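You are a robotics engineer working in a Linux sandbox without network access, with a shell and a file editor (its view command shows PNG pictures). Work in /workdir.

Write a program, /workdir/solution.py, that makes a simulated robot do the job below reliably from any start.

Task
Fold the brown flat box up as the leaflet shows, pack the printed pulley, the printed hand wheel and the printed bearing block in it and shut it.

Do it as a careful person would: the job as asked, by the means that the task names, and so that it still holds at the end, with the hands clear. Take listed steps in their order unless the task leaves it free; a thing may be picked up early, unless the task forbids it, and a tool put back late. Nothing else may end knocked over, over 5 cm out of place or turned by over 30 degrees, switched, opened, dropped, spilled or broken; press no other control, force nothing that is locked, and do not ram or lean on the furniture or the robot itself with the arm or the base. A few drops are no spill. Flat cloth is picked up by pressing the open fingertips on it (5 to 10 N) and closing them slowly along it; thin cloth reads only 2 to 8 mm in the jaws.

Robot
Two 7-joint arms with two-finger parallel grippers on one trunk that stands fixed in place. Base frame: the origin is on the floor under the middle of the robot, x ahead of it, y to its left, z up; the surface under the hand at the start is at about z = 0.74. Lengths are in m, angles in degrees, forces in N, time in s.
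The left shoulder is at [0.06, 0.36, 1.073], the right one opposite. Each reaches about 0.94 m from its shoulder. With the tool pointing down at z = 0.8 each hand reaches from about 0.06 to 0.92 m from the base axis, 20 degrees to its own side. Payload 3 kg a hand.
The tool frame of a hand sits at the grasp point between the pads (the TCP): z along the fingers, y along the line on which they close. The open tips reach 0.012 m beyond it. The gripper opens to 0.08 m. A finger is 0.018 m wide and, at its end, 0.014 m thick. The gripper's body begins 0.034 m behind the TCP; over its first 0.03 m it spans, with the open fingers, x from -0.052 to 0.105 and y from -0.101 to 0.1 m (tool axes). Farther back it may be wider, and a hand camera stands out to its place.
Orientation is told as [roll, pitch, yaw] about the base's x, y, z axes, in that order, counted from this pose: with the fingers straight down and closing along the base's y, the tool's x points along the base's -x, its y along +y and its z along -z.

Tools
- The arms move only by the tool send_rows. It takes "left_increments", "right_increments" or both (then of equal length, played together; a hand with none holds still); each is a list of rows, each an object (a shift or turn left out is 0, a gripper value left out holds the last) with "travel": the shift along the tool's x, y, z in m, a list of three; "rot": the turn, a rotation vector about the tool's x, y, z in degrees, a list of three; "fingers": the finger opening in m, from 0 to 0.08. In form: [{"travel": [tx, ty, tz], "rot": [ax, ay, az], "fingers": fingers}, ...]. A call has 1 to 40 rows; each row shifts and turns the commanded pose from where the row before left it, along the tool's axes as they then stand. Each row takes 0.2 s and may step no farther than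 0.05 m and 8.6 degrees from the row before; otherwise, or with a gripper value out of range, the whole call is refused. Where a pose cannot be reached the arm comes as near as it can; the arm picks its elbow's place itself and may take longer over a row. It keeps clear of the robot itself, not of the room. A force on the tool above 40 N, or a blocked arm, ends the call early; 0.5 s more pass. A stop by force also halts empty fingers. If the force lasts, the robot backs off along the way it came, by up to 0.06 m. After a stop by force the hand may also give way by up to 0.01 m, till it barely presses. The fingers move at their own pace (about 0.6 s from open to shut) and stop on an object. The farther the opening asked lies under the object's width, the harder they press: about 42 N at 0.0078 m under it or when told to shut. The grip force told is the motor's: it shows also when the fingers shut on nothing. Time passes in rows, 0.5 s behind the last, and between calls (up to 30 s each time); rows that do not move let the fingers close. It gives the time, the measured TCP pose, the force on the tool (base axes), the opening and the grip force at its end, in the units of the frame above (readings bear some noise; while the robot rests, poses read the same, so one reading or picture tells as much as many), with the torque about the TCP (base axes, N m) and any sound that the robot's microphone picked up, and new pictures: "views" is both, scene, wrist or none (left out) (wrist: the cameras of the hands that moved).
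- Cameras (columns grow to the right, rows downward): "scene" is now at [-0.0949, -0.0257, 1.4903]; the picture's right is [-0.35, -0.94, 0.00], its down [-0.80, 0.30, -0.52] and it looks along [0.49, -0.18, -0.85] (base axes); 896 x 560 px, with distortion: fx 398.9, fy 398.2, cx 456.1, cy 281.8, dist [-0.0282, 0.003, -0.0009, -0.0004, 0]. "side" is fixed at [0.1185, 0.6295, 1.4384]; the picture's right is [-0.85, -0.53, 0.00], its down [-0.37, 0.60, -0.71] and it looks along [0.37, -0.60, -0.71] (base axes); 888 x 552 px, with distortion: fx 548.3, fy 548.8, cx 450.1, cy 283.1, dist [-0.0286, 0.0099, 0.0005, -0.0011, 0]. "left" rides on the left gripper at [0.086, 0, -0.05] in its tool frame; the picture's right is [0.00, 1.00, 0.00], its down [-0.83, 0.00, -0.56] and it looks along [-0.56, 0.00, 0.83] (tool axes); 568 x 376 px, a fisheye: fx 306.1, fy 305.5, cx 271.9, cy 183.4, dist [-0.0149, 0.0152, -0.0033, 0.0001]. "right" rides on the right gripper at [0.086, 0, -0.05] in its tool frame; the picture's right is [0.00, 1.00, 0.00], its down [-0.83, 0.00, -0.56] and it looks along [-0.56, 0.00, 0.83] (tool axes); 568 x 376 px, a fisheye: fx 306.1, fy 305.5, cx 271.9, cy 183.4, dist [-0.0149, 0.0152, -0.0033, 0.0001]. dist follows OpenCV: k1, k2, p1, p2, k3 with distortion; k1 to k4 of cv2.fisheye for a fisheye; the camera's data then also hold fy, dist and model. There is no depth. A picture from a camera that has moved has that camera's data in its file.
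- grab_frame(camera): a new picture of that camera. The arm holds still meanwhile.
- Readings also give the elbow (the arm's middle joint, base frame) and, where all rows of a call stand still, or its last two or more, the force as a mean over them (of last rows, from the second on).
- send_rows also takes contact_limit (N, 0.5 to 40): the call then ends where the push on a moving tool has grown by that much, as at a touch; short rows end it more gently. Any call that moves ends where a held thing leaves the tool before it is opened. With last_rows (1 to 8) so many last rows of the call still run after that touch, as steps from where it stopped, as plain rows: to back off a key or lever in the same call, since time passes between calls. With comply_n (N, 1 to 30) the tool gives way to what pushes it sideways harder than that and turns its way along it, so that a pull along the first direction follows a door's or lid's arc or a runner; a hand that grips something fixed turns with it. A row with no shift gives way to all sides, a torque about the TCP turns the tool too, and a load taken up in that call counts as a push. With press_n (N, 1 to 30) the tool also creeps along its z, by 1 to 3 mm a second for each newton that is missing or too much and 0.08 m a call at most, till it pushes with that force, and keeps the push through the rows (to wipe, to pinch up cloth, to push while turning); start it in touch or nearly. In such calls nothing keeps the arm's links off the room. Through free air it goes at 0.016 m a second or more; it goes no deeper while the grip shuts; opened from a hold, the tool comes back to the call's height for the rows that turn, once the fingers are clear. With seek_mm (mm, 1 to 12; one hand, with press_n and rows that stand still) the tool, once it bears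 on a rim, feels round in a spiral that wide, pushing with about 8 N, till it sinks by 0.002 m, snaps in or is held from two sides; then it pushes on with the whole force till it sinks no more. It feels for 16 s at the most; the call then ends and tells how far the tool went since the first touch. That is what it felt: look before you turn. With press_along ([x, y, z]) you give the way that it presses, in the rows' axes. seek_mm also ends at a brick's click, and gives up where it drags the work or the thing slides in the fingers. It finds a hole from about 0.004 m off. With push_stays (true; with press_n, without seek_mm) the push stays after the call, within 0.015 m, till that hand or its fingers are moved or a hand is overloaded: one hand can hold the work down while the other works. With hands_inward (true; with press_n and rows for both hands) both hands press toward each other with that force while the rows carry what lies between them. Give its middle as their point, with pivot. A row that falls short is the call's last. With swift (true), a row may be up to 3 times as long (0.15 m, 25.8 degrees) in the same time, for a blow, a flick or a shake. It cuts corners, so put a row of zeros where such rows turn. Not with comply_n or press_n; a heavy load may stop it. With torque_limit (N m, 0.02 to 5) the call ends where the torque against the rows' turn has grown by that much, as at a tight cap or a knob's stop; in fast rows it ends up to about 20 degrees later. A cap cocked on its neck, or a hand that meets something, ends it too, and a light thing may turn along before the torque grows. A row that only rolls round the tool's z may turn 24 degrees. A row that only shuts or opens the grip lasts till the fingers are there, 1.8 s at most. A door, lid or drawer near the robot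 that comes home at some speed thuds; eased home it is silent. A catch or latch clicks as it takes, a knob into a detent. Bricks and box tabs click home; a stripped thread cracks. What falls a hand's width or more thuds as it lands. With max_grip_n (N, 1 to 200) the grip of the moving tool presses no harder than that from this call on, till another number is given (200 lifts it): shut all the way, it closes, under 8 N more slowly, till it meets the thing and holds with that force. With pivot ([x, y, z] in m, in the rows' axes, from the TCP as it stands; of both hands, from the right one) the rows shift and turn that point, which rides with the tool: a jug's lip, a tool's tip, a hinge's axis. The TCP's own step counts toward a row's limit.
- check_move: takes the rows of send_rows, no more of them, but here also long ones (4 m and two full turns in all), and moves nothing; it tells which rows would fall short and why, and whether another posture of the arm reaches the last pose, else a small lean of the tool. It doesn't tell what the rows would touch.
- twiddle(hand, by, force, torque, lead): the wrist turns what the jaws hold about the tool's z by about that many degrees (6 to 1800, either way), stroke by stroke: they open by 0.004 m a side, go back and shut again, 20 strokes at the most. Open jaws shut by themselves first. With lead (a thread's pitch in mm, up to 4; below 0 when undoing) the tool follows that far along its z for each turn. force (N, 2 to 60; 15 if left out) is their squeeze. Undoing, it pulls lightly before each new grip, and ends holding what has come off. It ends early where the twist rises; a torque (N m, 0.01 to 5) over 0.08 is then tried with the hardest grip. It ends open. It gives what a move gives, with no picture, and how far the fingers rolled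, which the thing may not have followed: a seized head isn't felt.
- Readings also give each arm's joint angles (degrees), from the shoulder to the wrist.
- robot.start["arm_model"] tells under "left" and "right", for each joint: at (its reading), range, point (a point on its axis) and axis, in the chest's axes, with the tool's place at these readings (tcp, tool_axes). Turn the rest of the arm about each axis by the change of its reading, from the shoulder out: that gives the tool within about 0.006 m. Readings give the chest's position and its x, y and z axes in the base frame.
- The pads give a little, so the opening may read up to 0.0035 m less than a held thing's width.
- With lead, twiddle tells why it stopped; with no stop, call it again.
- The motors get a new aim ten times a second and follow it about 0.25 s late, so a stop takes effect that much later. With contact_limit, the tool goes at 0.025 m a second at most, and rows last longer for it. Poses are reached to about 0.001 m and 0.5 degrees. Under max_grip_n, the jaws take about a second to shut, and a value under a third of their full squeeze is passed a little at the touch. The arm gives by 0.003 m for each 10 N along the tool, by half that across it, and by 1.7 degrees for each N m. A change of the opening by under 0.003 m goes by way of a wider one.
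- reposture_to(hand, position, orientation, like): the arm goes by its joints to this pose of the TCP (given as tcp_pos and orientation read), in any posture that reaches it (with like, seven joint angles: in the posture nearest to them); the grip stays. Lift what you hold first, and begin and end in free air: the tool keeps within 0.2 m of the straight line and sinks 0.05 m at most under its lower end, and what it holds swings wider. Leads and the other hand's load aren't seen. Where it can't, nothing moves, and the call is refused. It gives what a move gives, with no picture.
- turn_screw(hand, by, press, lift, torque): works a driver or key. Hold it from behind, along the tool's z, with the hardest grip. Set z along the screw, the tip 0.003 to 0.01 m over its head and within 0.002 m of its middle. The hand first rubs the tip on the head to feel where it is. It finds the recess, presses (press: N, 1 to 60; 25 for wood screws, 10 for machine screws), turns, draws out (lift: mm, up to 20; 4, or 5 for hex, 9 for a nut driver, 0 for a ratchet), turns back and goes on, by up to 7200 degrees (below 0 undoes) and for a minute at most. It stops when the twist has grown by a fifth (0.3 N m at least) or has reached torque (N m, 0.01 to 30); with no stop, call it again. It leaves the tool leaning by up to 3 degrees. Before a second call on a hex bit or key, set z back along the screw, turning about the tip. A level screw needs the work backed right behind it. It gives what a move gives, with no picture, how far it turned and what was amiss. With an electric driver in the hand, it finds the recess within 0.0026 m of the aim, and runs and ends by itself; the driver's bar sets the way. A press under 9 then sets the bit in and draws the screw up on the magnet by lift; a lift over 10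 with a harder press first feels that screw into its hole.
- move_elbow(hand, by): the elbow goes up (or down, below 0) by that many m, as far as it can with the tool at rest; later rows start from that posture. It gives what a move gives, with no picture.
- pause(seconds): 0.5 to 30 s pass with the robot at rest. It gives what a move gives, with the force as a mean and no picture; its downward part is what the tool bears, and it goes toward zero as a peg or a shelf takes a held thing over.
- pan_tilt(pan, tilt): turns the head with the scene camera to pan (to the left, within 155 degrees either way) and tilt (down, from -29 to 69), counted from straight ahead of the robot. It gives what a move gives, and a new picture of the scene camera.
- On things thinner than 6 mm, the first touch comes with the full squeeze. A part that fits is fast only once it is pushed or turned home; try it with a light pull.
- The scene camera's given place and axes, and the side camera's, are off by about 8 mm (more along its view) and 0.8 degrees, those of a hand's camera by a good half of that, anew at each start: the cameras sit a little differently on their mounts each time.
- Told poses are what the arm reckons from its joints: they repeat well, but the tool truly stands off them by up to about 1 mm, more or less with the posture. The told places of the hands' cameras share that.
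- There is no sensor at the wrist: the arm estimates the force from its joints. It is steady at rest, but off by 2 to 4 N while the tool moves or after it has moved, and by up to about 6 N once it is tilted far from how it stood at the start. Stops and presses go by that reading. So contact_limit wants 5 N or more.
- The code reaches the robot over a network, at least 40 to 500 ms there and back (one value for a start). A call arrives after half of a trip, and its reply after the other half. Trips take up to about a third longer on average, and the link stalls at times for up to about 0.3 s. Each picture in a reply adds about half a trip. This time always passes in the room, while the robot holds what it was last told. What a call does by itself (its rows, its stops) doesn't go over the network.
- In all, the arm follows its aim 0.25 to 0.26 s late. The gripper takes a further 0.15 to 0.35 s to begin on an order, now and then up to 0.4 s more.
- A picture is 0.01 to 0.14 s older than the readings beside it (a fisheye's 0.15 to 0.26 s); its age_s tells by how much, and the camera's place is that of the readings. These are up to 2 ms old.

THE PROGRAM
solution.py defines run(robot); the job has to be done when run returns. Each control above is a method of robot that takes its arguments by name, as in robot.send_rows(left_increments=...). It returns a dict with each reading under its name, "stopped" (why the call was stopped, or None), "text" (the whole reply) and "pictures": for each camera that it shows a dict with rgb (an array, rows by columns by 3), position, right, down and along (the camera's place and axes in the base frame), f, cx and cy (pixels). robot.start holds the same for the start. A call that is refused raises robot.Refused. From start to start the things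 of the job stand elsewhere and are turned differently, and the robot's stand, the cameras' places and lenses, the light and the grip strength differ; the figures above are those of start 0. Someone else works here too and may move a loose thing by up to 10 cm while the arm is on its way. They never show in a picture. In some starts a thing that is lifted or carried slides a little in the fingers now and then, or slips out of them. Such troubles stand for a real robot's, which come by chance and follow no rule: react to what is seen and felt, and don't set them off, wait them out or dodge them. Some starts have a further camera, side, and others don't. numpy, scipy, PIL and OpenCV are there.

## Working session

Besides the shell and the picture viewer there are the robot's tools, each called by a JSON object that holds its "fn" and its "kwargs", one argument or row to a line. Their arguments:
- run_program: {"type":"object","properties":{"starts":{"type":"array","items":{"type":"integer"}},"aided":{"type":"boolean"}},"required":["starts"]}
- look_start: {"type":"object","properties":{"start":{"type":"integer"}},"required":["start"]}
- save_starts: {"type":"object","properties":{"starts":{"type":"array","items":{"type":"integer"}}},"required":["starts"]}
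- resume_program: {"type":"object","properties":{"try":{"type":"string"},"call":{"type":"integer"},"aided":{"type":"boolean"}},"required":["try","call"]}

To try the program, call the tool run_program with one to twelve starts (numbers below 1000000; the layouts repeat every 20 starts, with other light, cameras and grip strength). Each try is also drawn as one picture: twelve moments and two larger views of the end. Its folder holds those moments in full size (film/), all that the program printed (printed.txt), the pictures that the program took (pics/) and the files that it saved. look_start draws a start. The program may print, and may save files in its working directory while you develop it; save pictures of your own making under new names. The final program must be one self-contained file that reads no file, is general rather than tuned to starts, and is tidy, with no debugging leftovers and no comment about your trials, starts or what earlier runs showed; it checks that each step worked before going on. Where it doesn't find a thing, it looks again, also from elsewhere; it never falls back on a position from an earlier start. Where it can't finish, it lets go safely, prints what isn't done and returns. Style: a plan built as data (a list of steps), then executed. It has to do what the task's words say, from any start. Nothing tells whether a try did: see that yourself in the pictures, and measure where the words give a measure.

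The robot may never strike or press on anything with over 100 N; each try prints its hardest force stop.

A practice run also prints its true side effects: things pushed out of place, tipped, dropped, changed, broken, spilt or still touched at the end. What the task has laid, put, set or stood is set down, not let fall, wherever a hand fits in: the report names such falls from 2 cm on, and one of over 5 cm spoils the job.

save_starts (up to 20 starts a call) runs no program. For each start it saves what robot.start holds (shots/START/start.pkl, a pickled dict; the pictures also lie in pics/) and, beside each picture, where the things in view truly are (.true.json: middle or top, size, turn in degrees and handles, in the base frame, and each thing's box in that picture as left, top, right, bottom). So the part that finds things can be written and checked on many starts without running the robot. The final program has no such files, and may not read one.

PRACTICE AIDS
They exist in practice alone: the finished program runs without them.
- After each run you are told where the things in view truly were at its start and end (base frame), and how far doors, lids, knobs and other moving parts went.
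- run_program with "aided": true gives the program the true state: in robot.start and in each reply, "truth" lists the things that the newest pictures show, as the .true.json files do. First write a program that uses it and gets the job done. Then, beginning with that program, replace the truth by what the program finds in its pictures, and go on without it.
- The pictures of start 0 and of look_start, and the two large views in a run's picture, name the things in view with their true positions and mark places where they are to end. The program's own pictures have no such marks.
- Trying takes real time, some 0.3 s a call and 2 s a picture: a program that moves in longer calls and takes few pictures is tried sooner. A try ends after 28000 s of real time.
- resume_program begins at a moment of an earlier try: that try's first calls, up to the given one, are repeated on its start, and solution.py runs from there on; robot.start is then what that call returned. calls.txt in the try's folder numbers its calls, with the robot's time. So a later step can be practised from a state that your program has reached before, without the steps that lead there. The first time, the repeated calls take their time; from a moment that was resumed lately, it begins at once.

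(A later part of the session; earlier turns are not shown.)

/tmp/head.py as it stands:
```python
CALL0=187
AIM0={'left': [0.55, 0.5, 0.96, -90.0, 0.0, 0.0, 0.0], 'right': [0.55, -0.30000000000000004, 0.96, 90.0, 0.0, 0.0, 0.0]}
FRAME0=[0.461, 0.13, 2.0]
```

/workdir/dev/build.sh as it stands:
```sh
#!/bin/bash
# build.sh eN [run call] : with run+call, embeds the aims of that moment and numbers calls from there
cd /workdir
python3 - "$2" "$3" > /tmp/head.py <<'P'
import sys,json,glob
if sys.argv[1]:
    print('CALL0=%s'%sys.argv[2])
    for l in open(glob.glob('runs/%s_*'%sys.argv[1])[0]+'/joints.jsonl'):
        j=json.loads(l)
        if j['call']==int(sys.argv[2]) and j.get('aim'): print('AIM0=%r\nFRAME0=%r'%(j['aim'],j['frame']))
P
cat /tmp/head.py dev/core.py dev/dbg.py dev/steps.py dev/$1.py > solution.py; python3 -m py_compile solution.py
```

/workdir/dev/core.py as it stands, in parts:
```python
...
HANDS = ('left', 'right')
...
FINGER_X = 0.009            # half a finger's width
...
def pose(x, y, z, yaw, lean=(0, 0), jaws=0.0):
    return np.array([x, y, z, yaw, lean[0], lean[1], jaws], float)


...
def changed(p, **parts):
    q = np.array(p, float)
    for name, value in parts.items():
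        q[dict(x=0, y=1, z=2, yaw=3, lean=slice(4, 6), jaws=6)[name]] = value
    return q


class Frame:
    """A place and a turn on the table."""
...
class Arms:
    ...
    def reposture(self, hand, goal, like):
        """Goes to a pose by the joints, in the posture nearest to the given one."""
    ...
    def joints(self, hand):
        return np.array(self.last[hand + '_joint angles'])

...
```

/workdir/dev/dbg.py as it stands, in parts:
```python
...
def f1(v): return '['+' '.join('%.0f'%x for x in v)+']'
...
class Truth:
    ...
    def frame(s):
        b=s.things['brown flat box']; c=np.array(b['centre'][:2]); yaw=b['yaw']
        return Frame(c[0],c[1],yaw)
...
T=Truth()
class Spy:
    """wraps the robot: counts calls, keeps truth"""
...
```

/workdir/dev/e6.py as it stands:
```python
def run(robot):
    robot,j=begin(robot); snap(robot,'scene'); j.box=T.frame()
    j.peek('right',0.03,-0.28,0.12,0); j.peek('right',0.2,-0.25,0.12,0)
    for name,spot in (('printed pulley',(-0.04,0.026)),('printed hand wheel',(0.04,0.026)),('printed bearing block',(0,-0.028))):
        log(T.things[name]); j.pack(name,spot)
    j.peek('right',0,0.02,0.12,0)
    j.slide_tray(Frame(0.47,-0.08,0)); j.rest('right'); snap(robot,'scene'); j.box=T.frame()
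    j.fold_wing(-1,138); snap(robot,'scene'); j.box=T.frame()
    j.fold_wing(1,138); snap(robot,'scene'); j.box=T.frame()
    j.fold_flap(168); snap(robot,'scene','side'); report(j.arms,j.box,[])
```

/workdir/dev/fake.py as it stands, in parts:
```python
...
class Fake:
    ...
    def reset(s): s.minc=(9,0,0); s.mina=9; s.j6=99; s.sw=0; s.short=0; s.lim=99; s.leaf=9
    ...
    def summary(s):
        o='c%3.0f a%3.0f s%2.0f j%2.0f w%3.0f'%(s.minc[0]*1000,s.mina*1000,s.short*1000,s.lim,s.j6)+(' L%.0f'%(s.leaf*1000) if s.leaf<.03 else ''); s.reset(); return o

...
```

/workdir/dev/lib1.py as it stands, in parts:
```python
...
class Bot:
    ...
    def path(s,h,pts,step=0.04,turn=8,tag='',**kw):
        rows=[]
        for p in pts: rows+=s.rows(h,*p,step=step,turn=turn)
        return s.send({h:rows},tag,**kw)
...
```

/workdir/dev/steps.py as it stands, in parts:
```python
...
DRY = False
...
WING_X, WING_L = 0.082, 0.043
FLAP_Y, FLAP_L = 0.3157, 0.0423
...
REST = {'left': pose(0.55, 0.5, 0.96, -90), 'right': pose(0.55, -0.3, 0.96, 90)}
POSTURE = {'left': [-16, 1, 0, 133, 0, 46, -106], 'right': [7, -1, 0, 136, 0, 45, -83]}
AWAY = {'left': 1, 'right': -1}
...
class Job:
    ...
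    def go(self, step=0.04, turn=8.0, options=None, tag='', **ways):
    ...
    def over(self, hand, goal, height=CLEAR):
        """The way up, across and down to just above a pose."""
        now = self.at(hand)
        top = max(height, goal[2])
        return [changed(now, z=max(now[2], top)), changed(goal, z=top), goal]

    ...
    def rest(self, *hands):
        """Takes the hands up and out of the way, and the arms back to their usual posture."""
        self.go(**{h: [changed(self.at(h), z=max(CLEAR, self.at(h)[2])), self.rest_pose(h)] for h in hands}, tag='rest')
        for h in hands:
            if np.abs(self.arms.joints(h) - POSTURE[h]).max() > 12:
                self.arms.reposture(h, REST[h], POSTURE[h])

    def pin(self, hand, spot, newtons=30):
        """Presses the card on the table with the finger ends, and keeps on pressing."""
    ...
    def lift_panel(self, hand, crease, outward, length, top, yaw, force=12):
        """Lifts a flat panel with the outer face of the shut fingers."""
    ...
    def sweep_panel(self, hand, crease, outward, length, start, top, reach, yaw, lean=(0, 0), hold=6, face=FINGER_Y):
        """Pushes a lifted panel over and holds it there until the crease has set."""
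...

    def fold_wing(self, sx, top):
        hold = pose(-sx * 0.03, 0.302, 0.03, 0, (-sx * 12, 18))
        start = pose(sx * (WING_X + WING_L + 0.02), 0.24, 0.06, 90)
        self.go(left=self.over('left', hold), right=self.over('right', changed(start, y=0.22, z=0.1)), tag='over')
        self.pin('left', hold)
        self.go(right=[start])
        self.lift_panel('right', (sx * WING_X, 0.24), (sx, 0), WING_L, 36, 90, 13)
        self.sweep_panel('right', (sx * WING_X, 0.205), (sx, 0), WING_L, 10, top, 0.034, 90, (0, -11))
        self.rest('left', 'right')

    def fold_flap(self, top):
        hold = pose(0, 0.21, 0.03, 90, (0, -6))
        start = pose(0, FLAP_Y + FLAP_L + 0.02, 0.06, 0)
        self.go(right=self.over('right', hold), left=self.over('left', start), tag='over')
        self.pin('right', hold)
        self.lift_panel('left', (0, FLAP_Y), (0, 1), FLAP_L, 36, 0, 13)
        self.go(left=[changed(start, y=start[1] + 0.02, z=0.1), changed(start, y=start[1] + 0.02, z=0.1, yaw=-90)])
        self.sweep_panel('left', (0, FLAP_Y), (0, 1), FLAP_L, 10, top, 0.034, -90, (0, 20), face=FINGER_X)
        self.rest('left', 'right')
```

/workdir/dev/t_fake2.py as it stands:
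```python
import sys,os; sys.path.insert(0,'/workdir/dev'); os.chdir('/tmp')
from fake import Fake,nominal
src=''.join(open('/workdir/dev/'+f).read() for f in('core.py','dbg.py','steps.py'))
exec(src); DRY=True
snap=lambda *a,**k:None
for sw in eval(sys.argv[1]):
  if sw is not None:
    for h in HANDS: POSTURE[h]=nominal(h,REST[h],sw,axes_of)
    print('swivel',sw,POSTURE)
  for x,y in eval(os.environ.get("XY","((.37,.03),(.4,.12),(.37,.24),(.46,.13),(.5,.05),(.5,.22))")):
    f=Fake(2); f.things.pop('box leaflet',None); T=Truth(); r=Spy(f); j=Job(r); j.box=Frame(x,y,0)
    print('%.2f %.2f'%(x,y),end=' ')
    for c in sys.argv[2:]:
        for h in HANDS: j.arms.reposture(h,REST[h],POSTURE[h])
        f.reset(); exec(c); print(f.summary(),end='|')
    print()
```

```bash
cd /workdir; cat dev/fake.py; cat dev/cam.py; cat dev/clr.py | head -80
```

```text
"""offline dry run: kinematics, arm-arm clearance"""
import sys,pickle,json,numpy as np
sys.path.insert(0,'/workdir/dev')
from kin import *
R0=np.diag([-1.,1,-1])
class Refused(Exception): pass
class Fake:
    Refused=Refused
    def __init__(s,n):
        s.start=pickle.load(open(f'/workdir/shots/{n}/start.pkl','rb')); s.q={};s.p={};s.R={};s.f={}
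        T={}
        import glob
        for f in glob.glob(f'/workdir/shots/{n}/pics/*.true.json'):
            for t in json.load(open(f))['things']: T[t['name']]=t
        s.things=T; s.start['truth']=list(T.values())
        for h in('left','right'):
            s.q[h]=np.array(s.start[h+'_joint angles']); s.p[h]=np.array(s.start[h+'_tcp_pos']); s.R[h]=Rot.from_euler('xyz',s.start[h+'_orientation'],degrees=True).as_matrix()@R0; s.f[h]=0.08
        s.t=0; s.reset(); s.S={h:ARM[h].spheres(s.q[h],0.08) for h in s.q}
    def reset(s): s.minc=(9,0,0); s.mina=9; s.j6=99; s.sw=0; s.short=0; s.lim=99; s.leaf=9
    def reply(s):
        pass
        r={'clock':s.t,'stopped':None,'text':'','pictures':{c:None for c in('scene','side','left','right')}}
        for h in s.q:
            r[h+'_tcp_pos']=s.p[h].tolist(); r[h+'_orientation']=Rot.from_matrix(s.R[h]@R0).as_euler('xyz',degrees=True).tolist(); r[h+'_gripper_width']=s.f[h]; r[h+'_ft_force']=[0,0,0]; r[h+'_grasp_force']=0; r[h+'_ft_torque']=[0,0,0]; r[h+'_joint angles']=s.q[h].tolist()
        return r
    def leaflet_gap(s,S):
        t=s.things.get('box leaflet')
        if not t: return 9
        a=np.radians(t['yaw']); d=S[:,:2]-t['centre'][:2]; u=d@[np.cos(a),np.sin(a)]; v=d@[-np.sin(a),np.cos(a)]; z=S[:,2]-0.74
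        # v: toward the back; sloping face from (-.0965,0) to (+.0965,.265)
        n=np.array([-.265,.193])/np.hypot(.265,.193); face=(v+.0965)*n[0]+z*n[1]
        return (np.max([face,np.abs(u)-.21,z-.265,-.0965-v],0)-S[:,3]).min()
    def send_rows(s,left_increments=None,right_increments=None,**kw):
        rows={h:r for h,r in(('left',left_increments),('right',right_increments)) if r}
        n=len(next(iter(rows.values()))); assert 1<=n<=40
        for k in range(n):
            for h,r in rows.items():
                row=r[k]; tr=np.array(row.get('travel',[0,0,0.])); ro=np.array(row.get('rot',[0,0,0.]))
                assert np.linalg.norm(tr)<=.05 and np.linalg.norm(ro)<=8.6
                s.p[h]=s.p[h]+s.R[h]@tr; s.R[h]=s.R[h]@Rot.from_rotvec(ro,degrees=True).as_matrix(); s.f[h]=row.get('fingers',s.f[h])
                if row:
                    s.q[h],e,er=ARM[h].ik(s.q[h],s.p[h],s.R[h]); s.short=max(s.short,e+er*.003); s.S[h]=ARM[h].spheres(s.q[h],s.f[h])
                    m=np.minimum(s.q[h]-ARM[h].rng[:,0],ARM[h].rng[:,1]-s.q[h]); s.lim=min(s.lim,m.min()); s.j6=min(s.j6,s.q[h][5]); s.leaf=min(s.leaf,s.leaflet_gap(s.S[h]))
            c=clearance(s.S['left'],s.S['right'])
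            if c[0]<s.minc[0]: s.minc=(c[0],c[1],c[2],s.S['left'][c[1],2]-.74)
            NH=len(hand_spheres(0)); L,Rr=s.S['left'],s.S['right']
            s.mina=min(s.mina,clearance(L[:-NH],Rr)[0],clearance(L,Rr[:-NH])[0])
            s.t+=.2
        s.t+=.8
        return s.reply()
    def reposture_to(s,hand,position,orientation,like):
        h=hand; s.p[h]=np.array(position); s.R[h]=Rot.from_euler('xyz',orientation,degrees=True).as_matrix()@R0
        s.q[h]=ARM[h].ik(like,s.p[h],s.R[h],100)[0]; s.S[h]=ARM[h].spheres(s.q[h],s.f[h]); s.t+=3; return s.reply()
    def pause(s,seconds): s.t+=seconds; return s.reply()
    def grab_frame(s,camera): return s.reply()
    def pan_tilt(s,pan,tilt): return s.reply()
    def summary(s):
        o='c%3.0f a%3.0f s%2.0f j%2.0f w%3.0f'%(s.minc[0]*1000,s.mina*1000,s.short*1000,s.lim,s.j6)+(' L%.0f'%(s.leaf*1000) if s.leaf<.03 else ''); s.reset(); return o

def nominal(h,p,sw,axes_of):
    from scipy.optimize import least_squares
    R=axes_of(p); tcp=p[:3]-0.012*R[:,2]; A=ARM[h]; s=1 if h=='left' else -1
    q=np.array([0,20,0,120,0,50,-90.])
    for w in np.linspace(0,sw,4):
        def res(q):
            pc,Rc,P,_=A.fk(q); S=P[1]; W=P[4]; E=P[3]; u=(W-S)/np.linalg.norm(W-S); e=E-S; e-=u*(e@u); e/=np.linalg.norm(e)
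            lat=np.cross([0,0,1],u); lat/=np.linalg.norm(lat)
            return np.r_[pc-tcp,Rot.from_matrix(R@Rc.T).as_rotvec(),0.3*(s*e@lat-np.sin(np.radians(w)))]
        q=least_squares(res,q+.01,x_scale=50,diff_step=1e-4).x
    return q.round(0)
import numpy as np, cv2
def project(pic,P):
    P=np.asarray(P,float); d=P-np.asarray(pic['position'])
    x=d@np.asarray(pic['right']); y=d@np.asarray(pic['down']); z=d@np.asarray(pic['along'])
    k=pic['dist']
    if pic['model']=='fisheye':
        r=np.hypot(x,y)+1e-12; t=np.arctan2(r,z); t2=t*t
        s=t*(1+t2*(k[0]+t2*(k[1]+t2*(k[2]+t2*k[3]))))/r
        u,v=x*s,y*s
    else:
        z=np.maximum(z,1e-6); a,b=x/z,y/z; r2=a*a+b*b; g=1+r2*(k[0]+r2*(k[1]+r2*k[4]))
        u=a*g+2*k[2]*a*b+k[3]*(r2+2*a*a); v=b*g+k[2]*(r2+2*b*b)+2*k[3]*a*b
    return np.stack([pic['f']*u+pic['cx'],pic['fy']*v+pic['cy']],-1)
def ortho(pic,c,yaw,xr,yr,res,z=0.743):
    # picture: right = -y_b, up = +x_b
    xs=np.arange(xr[1],xr[0],-res); ys=np.arange(yr[1],yr[0],-res)
    X,Y=np.meshgrid(xs,ys,indexing='ij'); a=np.radians(yaw)
    P=np.stack([c[0]+X*np.cos(a)-Y*np.sin(a),c[1]+X*np.sin(a)+Y*np.cos(a),np.full_like(X,z)],-1)
    uv=project(pic,P).astype(np.float32)
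    return cv2.remap(pic['rgb'],uv[...,0],uv[...,1],cv2.INTER_CUBIC)
import sys,json,glob; sys.path.insert(0,'/workdir/dev')
from kin import *
R=sys.argv[1] if len(sys.argv)>1 else sorted(glob.glob('/workdir/runs/*'))[-1]
for l in open(R+'/joints.jsonl'):
    j=json.loads(l)
    if 'left_joint angles' not in j: continue
    S={h:ARM[h].spheres(j[h+'_joint angles'],j[h+'_gripper_width']) for h in ARM}
    c,a,b=clearance(S['left'],S['right'])
    if c<0.12: print(j['call'],'%.0f'%(c*1000),a,b,S['left'][a].round(3),S['right'][b].round(3),np.round(j['left_joint angles']),np.round(j['right_joint angles']))
```

View /workdir/start0/pics/000_scene.png

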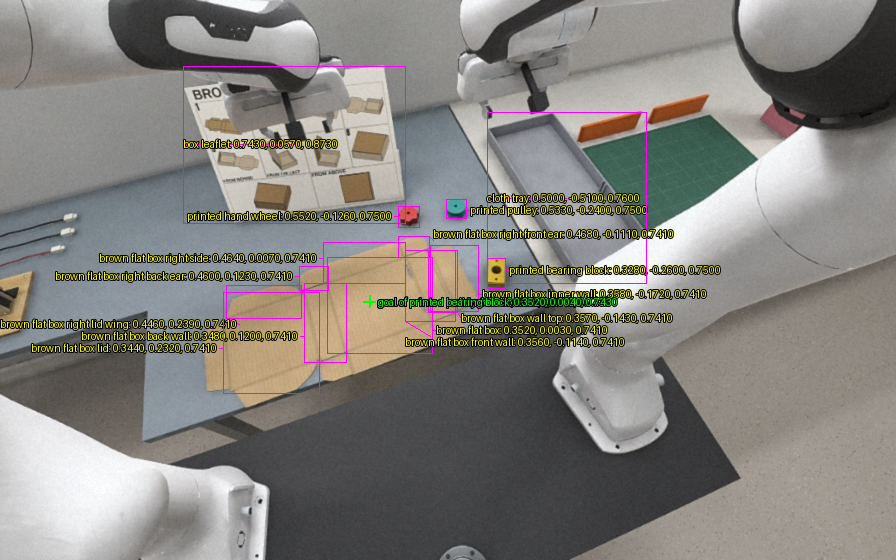

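```bash
cd /workdir; ls pics runs | head -80; ls runs/031_start2 runs/002_start0; sed -n 1,80p dev/kin.py
```

```text
pics:

runs:
002_start0
003_start0
004_start0
005_start0
006_start0
007_start0
008_start0
009_start0
010_start0
011_start10
012_start2
013_start2
014_start2
015_start2
016_start2
017_start2
018_start2
019_start2
020_start2
021_start2
022_start2
023_start2
024_start2
025_start2
026_start2
027_start2
028_start2
029_start2
030_start2
031_start2
runs/002_start0:
blank0.pkl
blank1.pkl
blank2.pkl
blank3.pkl
calls.txt
film
film.png
leaf0.pkl
leaf1.pkl
leaf2.pkl
leaf3.pkl
leaf4.pkl
leaf5.pkl
leaf6.pkl
pics
printed.txt
scene.pkl
side.pkl
solution.py

runs/031_start2:
calls.txt
film
film.png
joints.jsonl
log.txt
pics
printed.txt
solution.py
text.txt
v00_right_.pkl
v00_right_.png
v01_right_peek.pkl
v01_right_peek.png
import numpy as np, pickle, cv2
from scipy.spatial.transform import Rotation as Rot
S0=pickle.load(open('/workdir/shots/0/start.pkl','rb')); AM=S0['arm_model']; CH=np.array([0,0,1.073])
def rod(a,t):
    K=np.array([[0,-a[2],a[1]],[a[2],0,-a[0]],[-a[1],a[0],0]]); return np.eye(3)+np.sin(t)*K+(1-np.cos(t))*K@K
class Arm:
    def __init__(s,h):
        m=AM[h]; s.h=h; s.at=np.array(m['at']); s.P=np.array(m['point'])+CH; s.A=np.array(m['axis']); s.A/=np.linalg.norm(s.A,axis=1)[:,None]
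        s.tcp=np.array(m['tcp'])+CH; s.R=np.array(m['tool_axes']).T; s.rng=np.array(m['range'])
        u,_,v=np.linalg.svd(s.R); s.R=u@v
    def fk(s,q):
        R=np.eye(3); t=np.zeros(3); P=[];A=[]
        for i in range(7):
            P.append(R@s.P[i]+t); A.append(R@s.A[i])
            Q=rod(s.A[i],np.radians(q[i]-s.at[i])); t=t+R@(s.P[i]-Q@s.P[i]); R=R@Q
        return R@s.tcp+t,R@s.R,np.array(P),np.array(A)
    def ik(s,q,p,R,it=30):
        q=np.array(q,float)
        for _ in range(it):
            pc,Rc,P,A=s.fk(q); e=np.r_[p-pc,Rot.from_matrix(R@Rc.T).as_rotvec()*0.3]
            if np.linalg.norm(e)<2e-4: break
            J=np.r_[np.cross(A,pc-P).T,A.T*0.3]
            n=np.linalg.norm(e); e=e*min(1,0.04/n)
            q=np.clip(q+np.degrees(J.T@np.linalg.solve(J@J.T+1e-4*np.eye(6),e)),s.rng[:,0],s.rng[:,1])
        pc,Rc,P,A=s.fk(q)
        return q,np.linalg.norm(p-pc),np.degrees(np.linalg.norm(Rot.from_matrix(R@Rc.T).as_rotvec()))
    def spheres(s,q,f=0.0):
        p,R,P,A=s.fk(q); W=P[4]; out=[]
        def cap(a,b,r,n=None):
            n=n or max(2,int(np.linalg.norm(b-a)/(0.6*r))+1)
            for t in np.linspace(0,1,n): out.append(np.r_[a+(b-a)*t,r])
        a5=A[4]*np.sign(A[4]@(W-P[3])); side=A[5]
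        cap(P[1],P[2],0.062); cap(P[3]-A[3]*0.06,P[3]+A[3]*0.06,0.065)
        cap(W-a5*0.36,W-a5*0.22,0.06); cap(W-a5*0.22+side*0.02,W-a5*0.12+side*0.08,0.045); cap(W-a5*0.12+side*0.08,W+side*0.08,0.042)
        cap(W-side*0.005,W+side*0.075,0.05); cap(W,p-R[:,2]*0.207,0.045)
        cap(p-R[:,2]*0.135,p-R[:,2]*0.255,0.046)
        H=hand_spheres(f); H=np.c_[H[:,:3]@R.T+p,H[:,3]]
        return np.r_[np.array(out),H]
def hand_spheres(f):
    out=[]
    for y in np.linspace(-0.085,0.085,12):
        for z in (-0.049,-0.065,-0.08):
            for x in (-0.01,0.01): out.append([x*(1 if abs(y)>0.06 else 1.6),y,z,0.015])
    for y in np.linspace(-0.06,0.06,5): out.append([0,y,-0.098,0.027])
    for y in (0.05,0.068): out.append([0,y,-0.127,0.026])
    out.append([0.086,0,-0.05,0.019])
    for t in np.linspace(0,1,6): out.append([0.086-0.056*t,0,-0.056-0.04*t,0.008])
    for sg in (-1,1):
        for z,y,r in ((0.005,0.007,0.008),(-0.006,0.009,0.009),(-0.017,0.015,0.009),(-0.028,0.018,0.009)): out.append([0,sg*(f/2+y),z,r])
    return np.array(out)
def clearance(a,b):
    d=np.linalg.norm(a[:,None,:3]-b[None,:,:3],axis=2)-a[:,None,3]-b[None,:,3]
    i,j=np.unravel_index(d.argmin(),d.shape); return d[i,j],i,j
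ARM={h:Arm(h) for h in('left','right')}
def overlay(pic,qs,fs):
    from cam import project
    im=pic['rgb'][...,::-1].copy()
    for h in qs:
        S=ARM[h].spheres(qs[h],fs[h]); uv=project(pic,S[:,:3]); z=(S[:,:3]-pic['position'])@pic['along']
        for (u,v),r,zz in zip(uv,S[:,3],z):
            if zz>0.15 and abs(u)<2000 and abs(v)<2000: cv2.circle(im,(int(u),int(v)),int(r*pic['f']/zz),(0,0,255) if h=='left' else (0,160,0),1)
    return im
```

```bash
cd /workdir; python3 - <<'P'
import pickle,cv2,numpy as np
ims=[]
for i in range(7):
    p=pickle.load(open(f'runs/002_start0/leaf{i}.pkl','rb'))
    ims.append(p['rgb'][...,::-1]); print(p['rgb'].shape)
ims.append(np.zeros_like(ims[0]))
m=np.vstack([np.hstack(ims[i:i+3]) for i in (0,3)])
cv2.imwrite('/tmp/leaf.png',m)
P
```

```text
(376, 568, 3)
(376, 568, 3)
(376, 568, 3)
(376, 568, 3)
(376, 568, 3)
(376, 568, 3)
(376, 568, 3)
```

View /tmp/leaf.png

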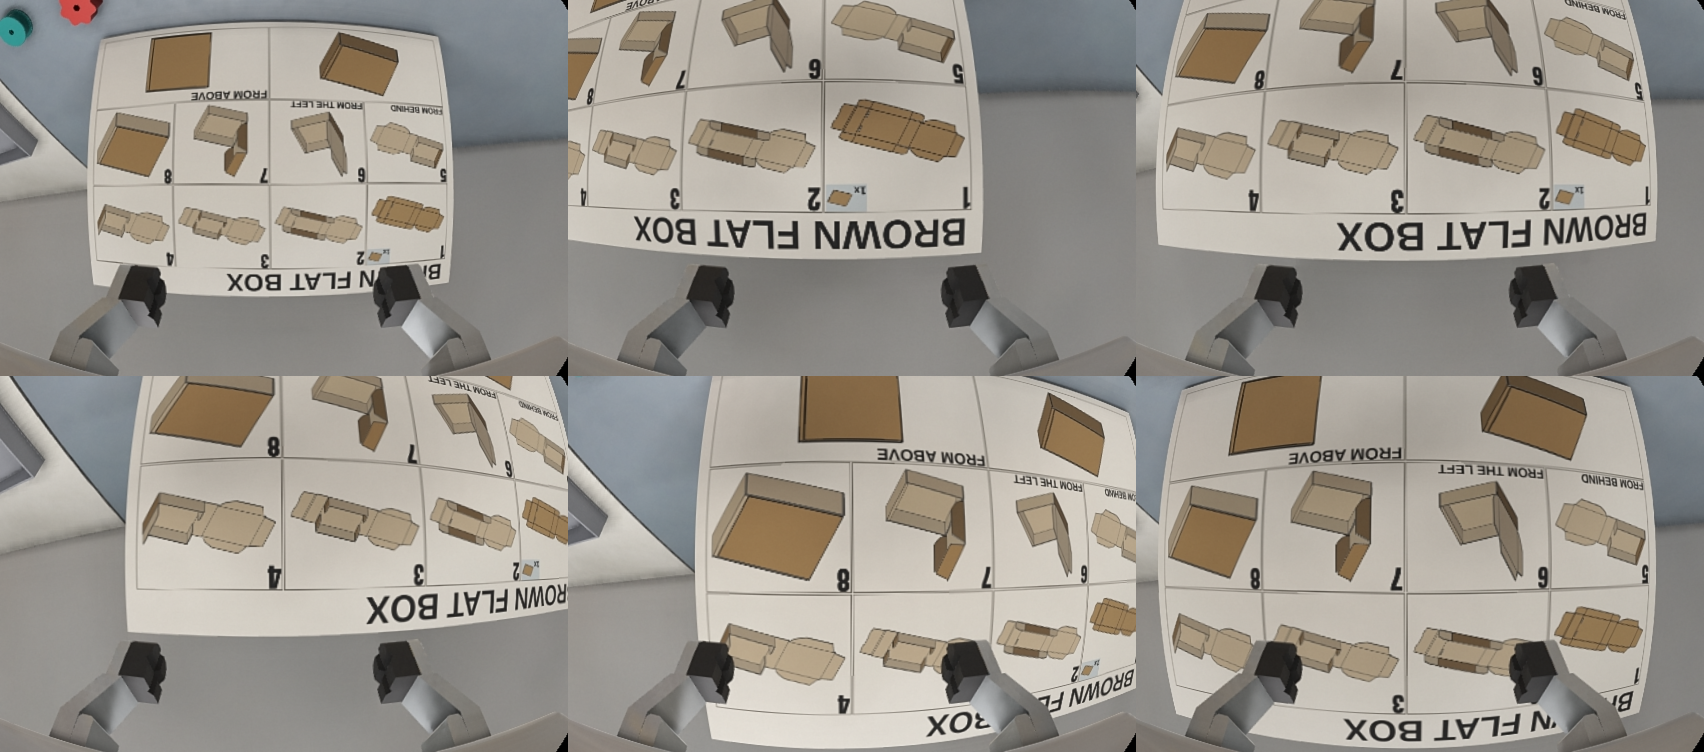

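```bash
cd /workdir; python3 - <<'P'
s=open('dev/steps.py').read()
a=s.index("    def fold_wing("); b=s.index("    def fold_flap(")
s=s[:a]+'''    def fold_wing(self, sx, top, hold=None):
        hand, holder = ('left', 'right') if sx > 0 else ('right', 'left')
        s = AWAY[hand]
        if sx > 0:
            hold, lift_y, sweep_y = pose(-0.025, 0.205, 0.03, 90, (-12, -6)) if hold is None else hold, 0.262, 0.288
        else:
            hold, lift_y, sweep_y = pose(0.02, 0.302, 0.03, 0, (12, 18)), 0.24, 0.205
        start = pose(sx * (WING_X + WING_L + 0.02), lift_y, 0.06, -s * 90)
        self.go(**{holder: self.over(holder, hold), hand: self.over(hand, changed(start, y=lift_y + s * 0.02, z=0.1))}, tag='over')
        self.pin(holder, hold)
        self.go(**{hand: [start]})
        self.lift_panel(hand, (sx * WING_X, lift_y), (sx, 0), WING_L, 36, -s * 90, 13)
        self.sweep_panel(hand, (sx * WING_X, sweep_y), (sx, 0), WING_L, 10, top, 0.034, -s * 90, (0, s * 11))
        self.rest('left', 'right')

'''+s[b:]
open('dev/steps.py','w').write(s)
P
XY="((.47,-.08),(.36,-.08),(.5,-.1),(.42,-.1))" python3 dev/t_fake2.py "(None,)" "j.fold_wing(1,138)" "j.fold_wing(1,138,pose(-0.035,0.205,0.03,90,(-15,-8)))" "j.fold_wing(-1,138)" "j.fold_flap(168)"
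```

```text
0.47 -0.08 c 12 a 45 s 0 j34 w 11|c 17 a 62 s 0 j32 w  6|c 14 a 48 s 0 j31 w 14|c  9 a  9 s 0 j20 w  4|
0.36 -0.08 c 12 a 45 s 0 j18 w  4|c 17 a 62 s 0 j18 w  4|c 14 a 44 s 0 j15 w  8|c  9 a  9 s 0 j 1 w-10|
0.50 -0.10 c 12 a 45 s 0 j35 w 11|c 17 a 62 s 0 j34 w  5|c 14 a 50 s 0 j32 w 14|c  9 a  9 s 0 j26 w  7|
0.42 -0.10 c 12 a 45 s 0 j29 w  8|c 17 a 62 s 0 j28 w  4|c 14 a 47 s 0 j26 w  9|c  9 a  9 s 0 j11 w -3|
```

```bash
cd /workdir; XY="((.46,.13),)" python3 dev/t_fake2.py "(None,)" "j.fold_side(-1,'right')" "j.fold_side(1,'left')" "j.fold_front()"; python3 dev/clr.py runs/015_start2 | sort -k2 -n | head -5 | cut -c1-200
```

```text
0.46 0.13 c 26 a 64 s 0 j27 w  9|c 26 a 78 s 0 j22 w-11|c 41 a 41 s 0 j23 w  3|
26 21 40 39 [0.502 0.122 0.831 0.015] [0.511 0.072 0.831 0.015] [ 20.  25.   3. 140.  66.  21. -15.] [ 15.  33.  27. 129. -12.  19. -66.]
28 21 40 39 [0.501 0.123 0.83  0.015] [0.512 0.073 0.832 0.015] [ 20.  25.   3. 140.  66.  21. -15.] [ 15.  33.  27. 129. -12.  19. -66.]
66 22 39 105 [0.442 0.199 0.831 0.015] [0.431 0.148 0.831 0.015] [  6.  25.  12. 138.  20.  15. -92.] [ 44.  38.   4. 130. -10.  -9.  56.]
64 23 39 105 [0.443 0.2   0.831 0.015] [0.431 0.148 0.831 0.015] [  6.  25.  12. 138.  20.  15. -93.] [ 44.  38.   4. 130. -10.  -9.  56.]
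23 38 52 39 [0.483 0.146 0.822 0.015] [0.435 0.101 0.84  0.015] [ 20.  25.   3. 140.  66.  21. -15.] [ 34.  26.  17. 133. -19.  24. -48.]
```

```bash
cd /workdir; cat > dev/t_trace.py <<'P'
"""dry run with per-call clearance: XY=(x,y) python3 dev/t_trace.py 'j.step()'"""
import sys,os; sys.path.insert(0,'/workdir/dev'); os.chdir('/tmp')
from fake import Fake,nominal
src=''.join(open('/workdir/dev/'+f).read() for f in('core.py','dbg.py','steps.py'))
exec(src); DRY=True
snap=lambda *a,**k:None
x,y=eval(os.environ.get("XY","(.47,-.08)"))
f=Fake(2); f.things.pop('box leaflet',None); T=Truth(); r=Spy(f); j=Job(r); j.box=Frame(x,y,0)
for h in HANDS: j.arms.reposture(h,REST[h],POSTURE[h])
f.reset()
def report(arms,fr,hands,tag=''):
    mc=f.minc; print('%-8s'%tag,f.summary(),mc[1:3],*[h[0]+f1(arms.joints(h)) for h in hands])
for c in sys.argv[1:]: exec(c)
P
python3 dev/t_trace.py "j.fold_flap(168)"
```

```text
over     c 41 a 41 s 0 j20 w 16 (np.int64(43), np.int64(34)) r[37 40 12 109 -8 27 -37] l[-5 12 12 153 -9 16 15]
pin      c 38 a 38 s 0 j55 w 24 (np.int64(44), np.int64(34)) r[38 44 11 108 -9 24 -36]
pin      c 38 a 38 s 0 j54 w 24 (np.int64(41), np.int64(34)) r[38 45 11 107 -9 24 -36]
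pin      c 38 a 38 s 0 j52 w 23 (np.int64(39), np.int64(34)) r[38 47 11 107 -9 23 -36]
feel     c 15 a 15 s 0 j22 w  8 (np.int64(44), np.int64(34)) l[4 24 6 149 -16 8 25]
low      c 14 a 14 s 0 j24 w  7 (np.int64(43), np.int64(34)) l[0 23 5 150 -17 7 21]
bite     c 35 a 35 s 0 j24 w  7 (np.int64(44), np.int64(34)) l[1 23 5 149 -16 7 22]
bite     c 31 a 31 s 0 j25 w  7 (np.int64(44), np.int64(34)) l[2 23 5 149 -16 8 23]
bite     c 28 a 28 s 0 j25 w  8 (np.int64(44), np.int64(34)) l[2 24 5 149 -16 8 23]
bite     c 25 a 25 s 0 j25 w  8 (np.int64(44), np.int64(34)) l[3 24 5 149 -16 8 23]
lift     c  9 a  9 s 0 j24 w  8 (np.int64(43), np.int64(34)) l[1 20 8 150 -14 11 23]
off      c 19 a 19 s 0 j22 w 11 (np.int64(43), np.int64(34)) l[-3 18 9 152 -14 11 18]
sweep    c 49 a 49 s 0 j20 w  4 (np.int64(39), np.int64(34)) l[-33 32 41 150 -5 4 -82]
back     c 51 a 53 s 0 j20 w  4 (np.int64(93), np.int64(55)) l[-46 -2 58 153 20 28 -96]
rest     c 90 a 90 s 0 j21 w 26 (np.int64(75), np.int64(34)) l[-61 2 45 133 -2 46 -105] r[5 -1 2 136 0 45 -83]
```

```bash
cd /workdir; python3 - <<'P'
s=open('dev/steps.py').read()
a=s.index("    def fold_flap(")
s=s[:a]+'''    def fold_flap(self, top):
        hold = pose(0.025, 0.207, 0.03, 90, (0, -5))
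        start = pose(-0.028, FLAP_Y + FLAP_L + 0.02, 0.06, 0)
        self.go(right=self.over('right', hold), left=self.over('left', start), tag='over')
        self.pin('right', hold)
        self.lift_panel('left', (-0.028, FLAP_Y), (0, 1), FLAP_L, 36, 0, 13)
        self.go(left=[changed(start, y=start[1] + 0.02, z=0.1), changed(start, x=0, y=start[1] + 0.02, z=0.1, yaw=-90)])
        self.sweep_panel('left', (0, FLAP_Y), (0, 1), FLAP_L, 10, top, 0.034, -90, (0, 20), face=FINGER_X)
        self.rest('left', 'right')
'''
s=s.replace("pose(-0.025, 0.205, 0.03, 90, (-12, -6)) if hold is None else hold","pose(-0.03, 0.205, 0.03, 90, (-16, -6))").replace("def fold_wing(self, sx, top, hold=None)","def fold_wing(self, sx, top)")
s=s.replace("pose(0.02, 0.302, 0.03, 0, (12, 18))","pose(0.025, 0.302, 0.03, 0, (12, 21))")
open('dev/steps.py','w').write(s)
e=open('dev/e6.py').read()
e=e.replace("j.fold_wing(-1,138); snap(robot,'scene'); j.box=T.frame()\n    j.fold_wing(1,138)","j.fold_wing(1,138); snap(robot,'scene'); j.box=T.frame()\n    j.fold_wing(-1,138)")
open('dev/e6.py','w').write(e)
P
python3 dev/t_trace.py "j.fold_flap(168)" "j.fold_wing(1,138)" "j.fold_wing(-1,138)" | grep -v "^bite\|^pin"; cat dev/e6.py
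```

```text
over     c 48 a 49 s 0 j15 w 14 (np.int64(39), np.int64(89)) r[36 42 12 105 -8 30 -38] l[-8 9 15 158 -10 14 16]
feel     c 19 a 26 s 0 j17 w  5 (np.int64(39), np.int64(89)) l[4 22 5 153 -21 5 29]
low      c 20 a 26 s 0 j19 w  5 (np.int64(39), np.int64(89)) l[0 22 5 154 -21 5 26]
lift     c 20 a 21 s 0 j19 w  5 (np.int64(39), np.int64(91)) l[0 17 9 155 -18 8 27]
off      c 30 a 30 s 0 j18 w  9 (np.int64(43), np.int64(34)) l[-5 15 10 156 -18 9 22]
sweep    c 53 a 54 s 0 j15 w  4 (np.int64(93), np.int64(67)) l[-33 32 41 149 -7 4 -80]
back     c 53 a 54 s 0 j20 w  4 (np.int64(93), np.int64(67)) l[-50 -2 62 153 21 28 -96]
rest     c 90 a 90 s 0 j21 w 28 (np.int64(81), np.int64(35)) l[-65 2 49 133 -2 46 -105] r[5 -1 2 136 0 45 -83]
over     c 39 a 70 s 0 j33 w 14 (np.int64(41), np.int64(39)) r[47 36 3 118 -43 14 -0] l[5 24 11 121 -8 35 -69]
feel     c 15 a 59 s 0 j51 w 23 (np.int64(39), np.int64(39)) l[9 35 8 123 -12 23 -63]
low      c 15 a 60 s 0 j51 w 23 (np.int64(39), np.int64(39)) l[9 38 8 118 -12 25 -64]
lift     c 15 a 58 s 0 j50 w 23 (np.int64(39), np.int64(39)) l[9 32 9 124 -12 24 -63]
off      c 18 a 66 s 0 j52 w 26 (np.int64(39), np.int64(41)) l[8 34 9 118 -11 28 -65]
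sweep    c 40 a 58 s 0 j37 w 15 (np.int64(39), np.int64(41)) l[-9 28 23 137 1 15 -80]
back     c 46 a 58 s 0 j37 w 15 (np.int64(51), np.int64(53)) l[-3 17 18 128 -2 34 -74]
rest     c 69 a 84 s 0 j33 w 13 (np.int64(39), np.int64(111)) l[-23 1 7 133 -0 46 -106] r[0 -1 7 136 0 45 -83]
over     c 58 a 84 s 0 j31 w 31 (np.int64(40), np.int64(41)) l[-7 25 19 137 30 31 -17] r[35 25 26 123 -19 35 -15]
feel     c 30 a 59 s 0 j53 w 30 (np.int64(52), np.int64(39)) r[40 41 19 113 -26 30 -12]
low      c 31 a 59 s 0 j58 w 28 (np.int64(52), np.int64(39)) r[42 40 19 116 -27 28 -9]
lift     c 33 a 58 s 0 j58 w 29 (np.int64(40), np.int64(39)) r[39 39 21 114 -25 31 -13]
off      c 43 a 66 s 0 j56 w 30 (np.int64(52), np.int64(39)) r[41 36 21 118 -25 30 -10]
sweep    c 18 a 82 s 0 j48 w 15 (np.int64(40), np.int64(39)) r[27 37 24 122 -24 16 -21]
back     c 18 a 80 s 0 j47 w 15 (np.int64(40), np.int64(39)) r[26 21 32 127 -16 33 -21]
rest     c 71 a 85 s 0 j31 w 30 (np.int64(42), np.int64(39)) l[-23 1 7 133 -0 46 -106] r[-10 -1 17 136 1 45 -83]

def run(robot):
    robot,j=begin(robot); snap(robot,'scene'); j.box=T.frame()
    j.peek('right',0.03,-0.28,0.12,0); j.peek('right',0.2,-0.25,0.12,0)
    for name,spot in (('printed pulley',(-0.04,0.026)),('printed hand wheel',(0.04,0.026)),('printed bearing block',(0,-0.028))):
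        log(T.things[name]); j.pack(name,spot)
    j.peek('right',0,0.02,0.12,0)
    j.slide_tray(Frame(0.47,-0.08,0)); j.rest('right'); snap(robot,'scene'); j.box=T.frame()
    j.fold_wing(1,138); snap(robot,'scene'); j.box=T.frame()
    j.fold_wing(-1,138); snap(robot,'scene'); j.box=T.frame()
    j.fold_flap(168); snap(robot,'scene','side'); report(j.arms,j.box,[])
```

```bash
cd /workdir; sed -i 's/pose(0.025, 0.302, 0.03, 0, (12, 21))/pose(0.025, 0.302, 0.03, 0, (12, 19))/' dev/steps.py; dev/build.sh e6 031 187
```

```text
(no output)
```

{"fn": "resume_program", "kwargs": {
  "try": "031_start2",
  "call": 187,
  "aided": true
}}

```text
start 2: the program crashed; ended at 394 s after 37 calls; force stops 0; side effects: none; picture: runs/032_start2/film.png
truly, at the start (base frame, m): brown flat box middle [0.466, 0.125, 0.741], turned 25.0 degrees; printed pulley middle [0.415, -0.152, 0.75], turned 15.0 degrees; brown flat box inside top [0.465, 0.127, 0.743], turned 25.0 degrees; printed hand wheel middle [0.559, -0.13, 0.75], turned 149.0 degrees; printed bearing block middle [0.698, -0.115, 0.75], turned -3.0 degrees; brown flat box right side middle [0.568, 0.172, 0.741], turned to -0.0 degrees (shut 90.0, open 0.0); brown flat box right back ear middle [0.519, 0.278, 0.741], turned to 0.0 degrees (shut 90.0, open 0.0); brown flat box back wall middle [0.417, 0.232, 0.741], turned to -0.0 degrees (shut 90.0, open 0.0); brown flat box right front ear middle [0.616, 0.065, 0.741], turned to -0.0 degrees (shut 90.0, open 0.0); brown flat box front wall middle [0.514, 0.018, 0.741], turned to -0.0 degrees (shut 90.0, open 0.0); cloth tray middle [0.6, -0.36, 0.76], turned -90.0 degrees; brown flat box right lid wing middle [0.462, 0.379, 0.741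], turned to 0.0 degrees (shut 90.0, open 0.0); brown flat box wall top middle [0.526, -0.008, 0.741], turned to -0.0 degrees (shut 90.0, open 0.0); brown flat box left side middle [0.364, 0.078, 0.741], turned to 0.0 degrees (shut 90.0, open 0.0); brown flat box lid middle [0.37, 0.334, 0.741], turned to -0.0 degrees (shut 90.0, open 0.0); brown flat box left back ear middle [0.315, 0.185, 0.741], turned to 0.0 degrees (shut 90.0, open 0.0)
truly, at the end (base frame, m): brown flat box middle [0.469, -0.079, 0.741], turned 0.0 degrees; printed pulley middle [0.429, -0.053, 0.753], turned 13.0 degrees; brown flat box inside top [0.469, -0.077, 0.743], turned 0.0 degrees; printed hand wheel middle [0.51, -0.053, 0.753], turned 147.0 degrees; printed bearing block middle [0.47, -0.106, 0.753], turned 0.0 degrees; brown flat box right lid wing middle [0.571, 0.153, 0.742], turned to 0.2 degrees (shut 90.0, open 0.0); brown flat box left back ear middle [0.411, 0.011, 0.767], turned to 87.4 degrees (shut 90.0, open 0.0); brown flat box lid middle [0.469, 0.15, 0.742], turned to 0.0 degrees (shut 90.0, open 0.0); brown flat box back wall middle [0.469, 0.038, 0.741], turned to 0.0 degrees (shut 90.0, open 0.0); brown flat box left lid wing middle [0.368, 0.154, 0.742], turned to 0.2 degrees (shut 90.0, open 0.0); brown flat box right back ear middle [0.528, 0.011, 0.767], turned to 86.5 degrees (shut 90.0, open 0.0); brown flat box lid flap middle [0.47, 0.258, 0.742], turned to -0.1 degrees (shut 90.0, open 0.0); brown flat box left side middle [0.382, -0.079, 0.767], turned to 89.1 degrees (shut 90.0, open 0.0); box leaflet middle [0.841, 0.249, 0.873], turned -107.0 degrees; brown flat box right side middle [0.556, -0.079, 0.767], turned to 89.1 degrees (shut 90.0, open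 0.0); brown flat box wall top middle [0.469, -0.168, 0.793], turned to 87.0 degrees (shut 90.0, open 0.0)
truly, parts that move: brown flat box right side turns from 90 (shut) to 0 (open) degrees: -0 at the start, -0 to 89.1 on the way, 89.1 at the end; brown flat box right back ear turns from 90 (shut) to 0 (open) degrees: 0 at the start, 0 to 86.5 on the way, 86.5 at the end; brown flat box back wall turns from 90 (shut) to 0 (open) degrees: -0 at the start, -0.2 to 0.4 on the way, 0 at the end; brown flat box right front ear turns from 90 (shut) to 0 (open) degrees: -0 at the start, -0 to -0 on the way, -0 at the end; brown flat box front wall turns from 90 (shut) to 0 (open) degrees: -0 at the start, -0 to 90.6 on the way, 89.4 at the end; brown flat box right lid wing turns from 90 (shut) to 0 (open) degrees: 0 at the start, 0 to 0.2 on the way, 0.2 at the end; brown flat box wall top turns from 90 (shut) to 0 (open) degrees: -0 at the start, -0 to 88 on the way, 87 at the end; brown flat box left side turns from 90 (shut) to 0 (open) degrees: 0 at the start, 0 to 89.1 on the way, 89.1 at the end
Traceback (most recent call last):
  File "solution.py", line 563, in run
    j.fold_wing(1,138); snap(robot,'scene'); j.box=T.frame()
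    ~~~~~~~~~~~^^^^^^^
  File "solution.py", line 539, in fold_wing
    self.go(**{holder: self.over(holder, hold), hand: self.over(hand, changed(start, y=lift_y + s * 0.02, z=0.1))}, tag='over')
    ~~~~~~~^^^^^^^^^^^^^^^^^^^^^^^^^^^^^^^^^^^^^^^^^^^^^^^^^^^^^^^^^^^^^^^^^^^^^^^^^^^^^^^^^^^^^^^^^^^^^^^^^^^^^^^^^^^^^^^^^^^^
  File "solution.py", line 276, in go
    raise Trouble('a move was cut short')
<run_path>.Trouble: a move was cut short
```

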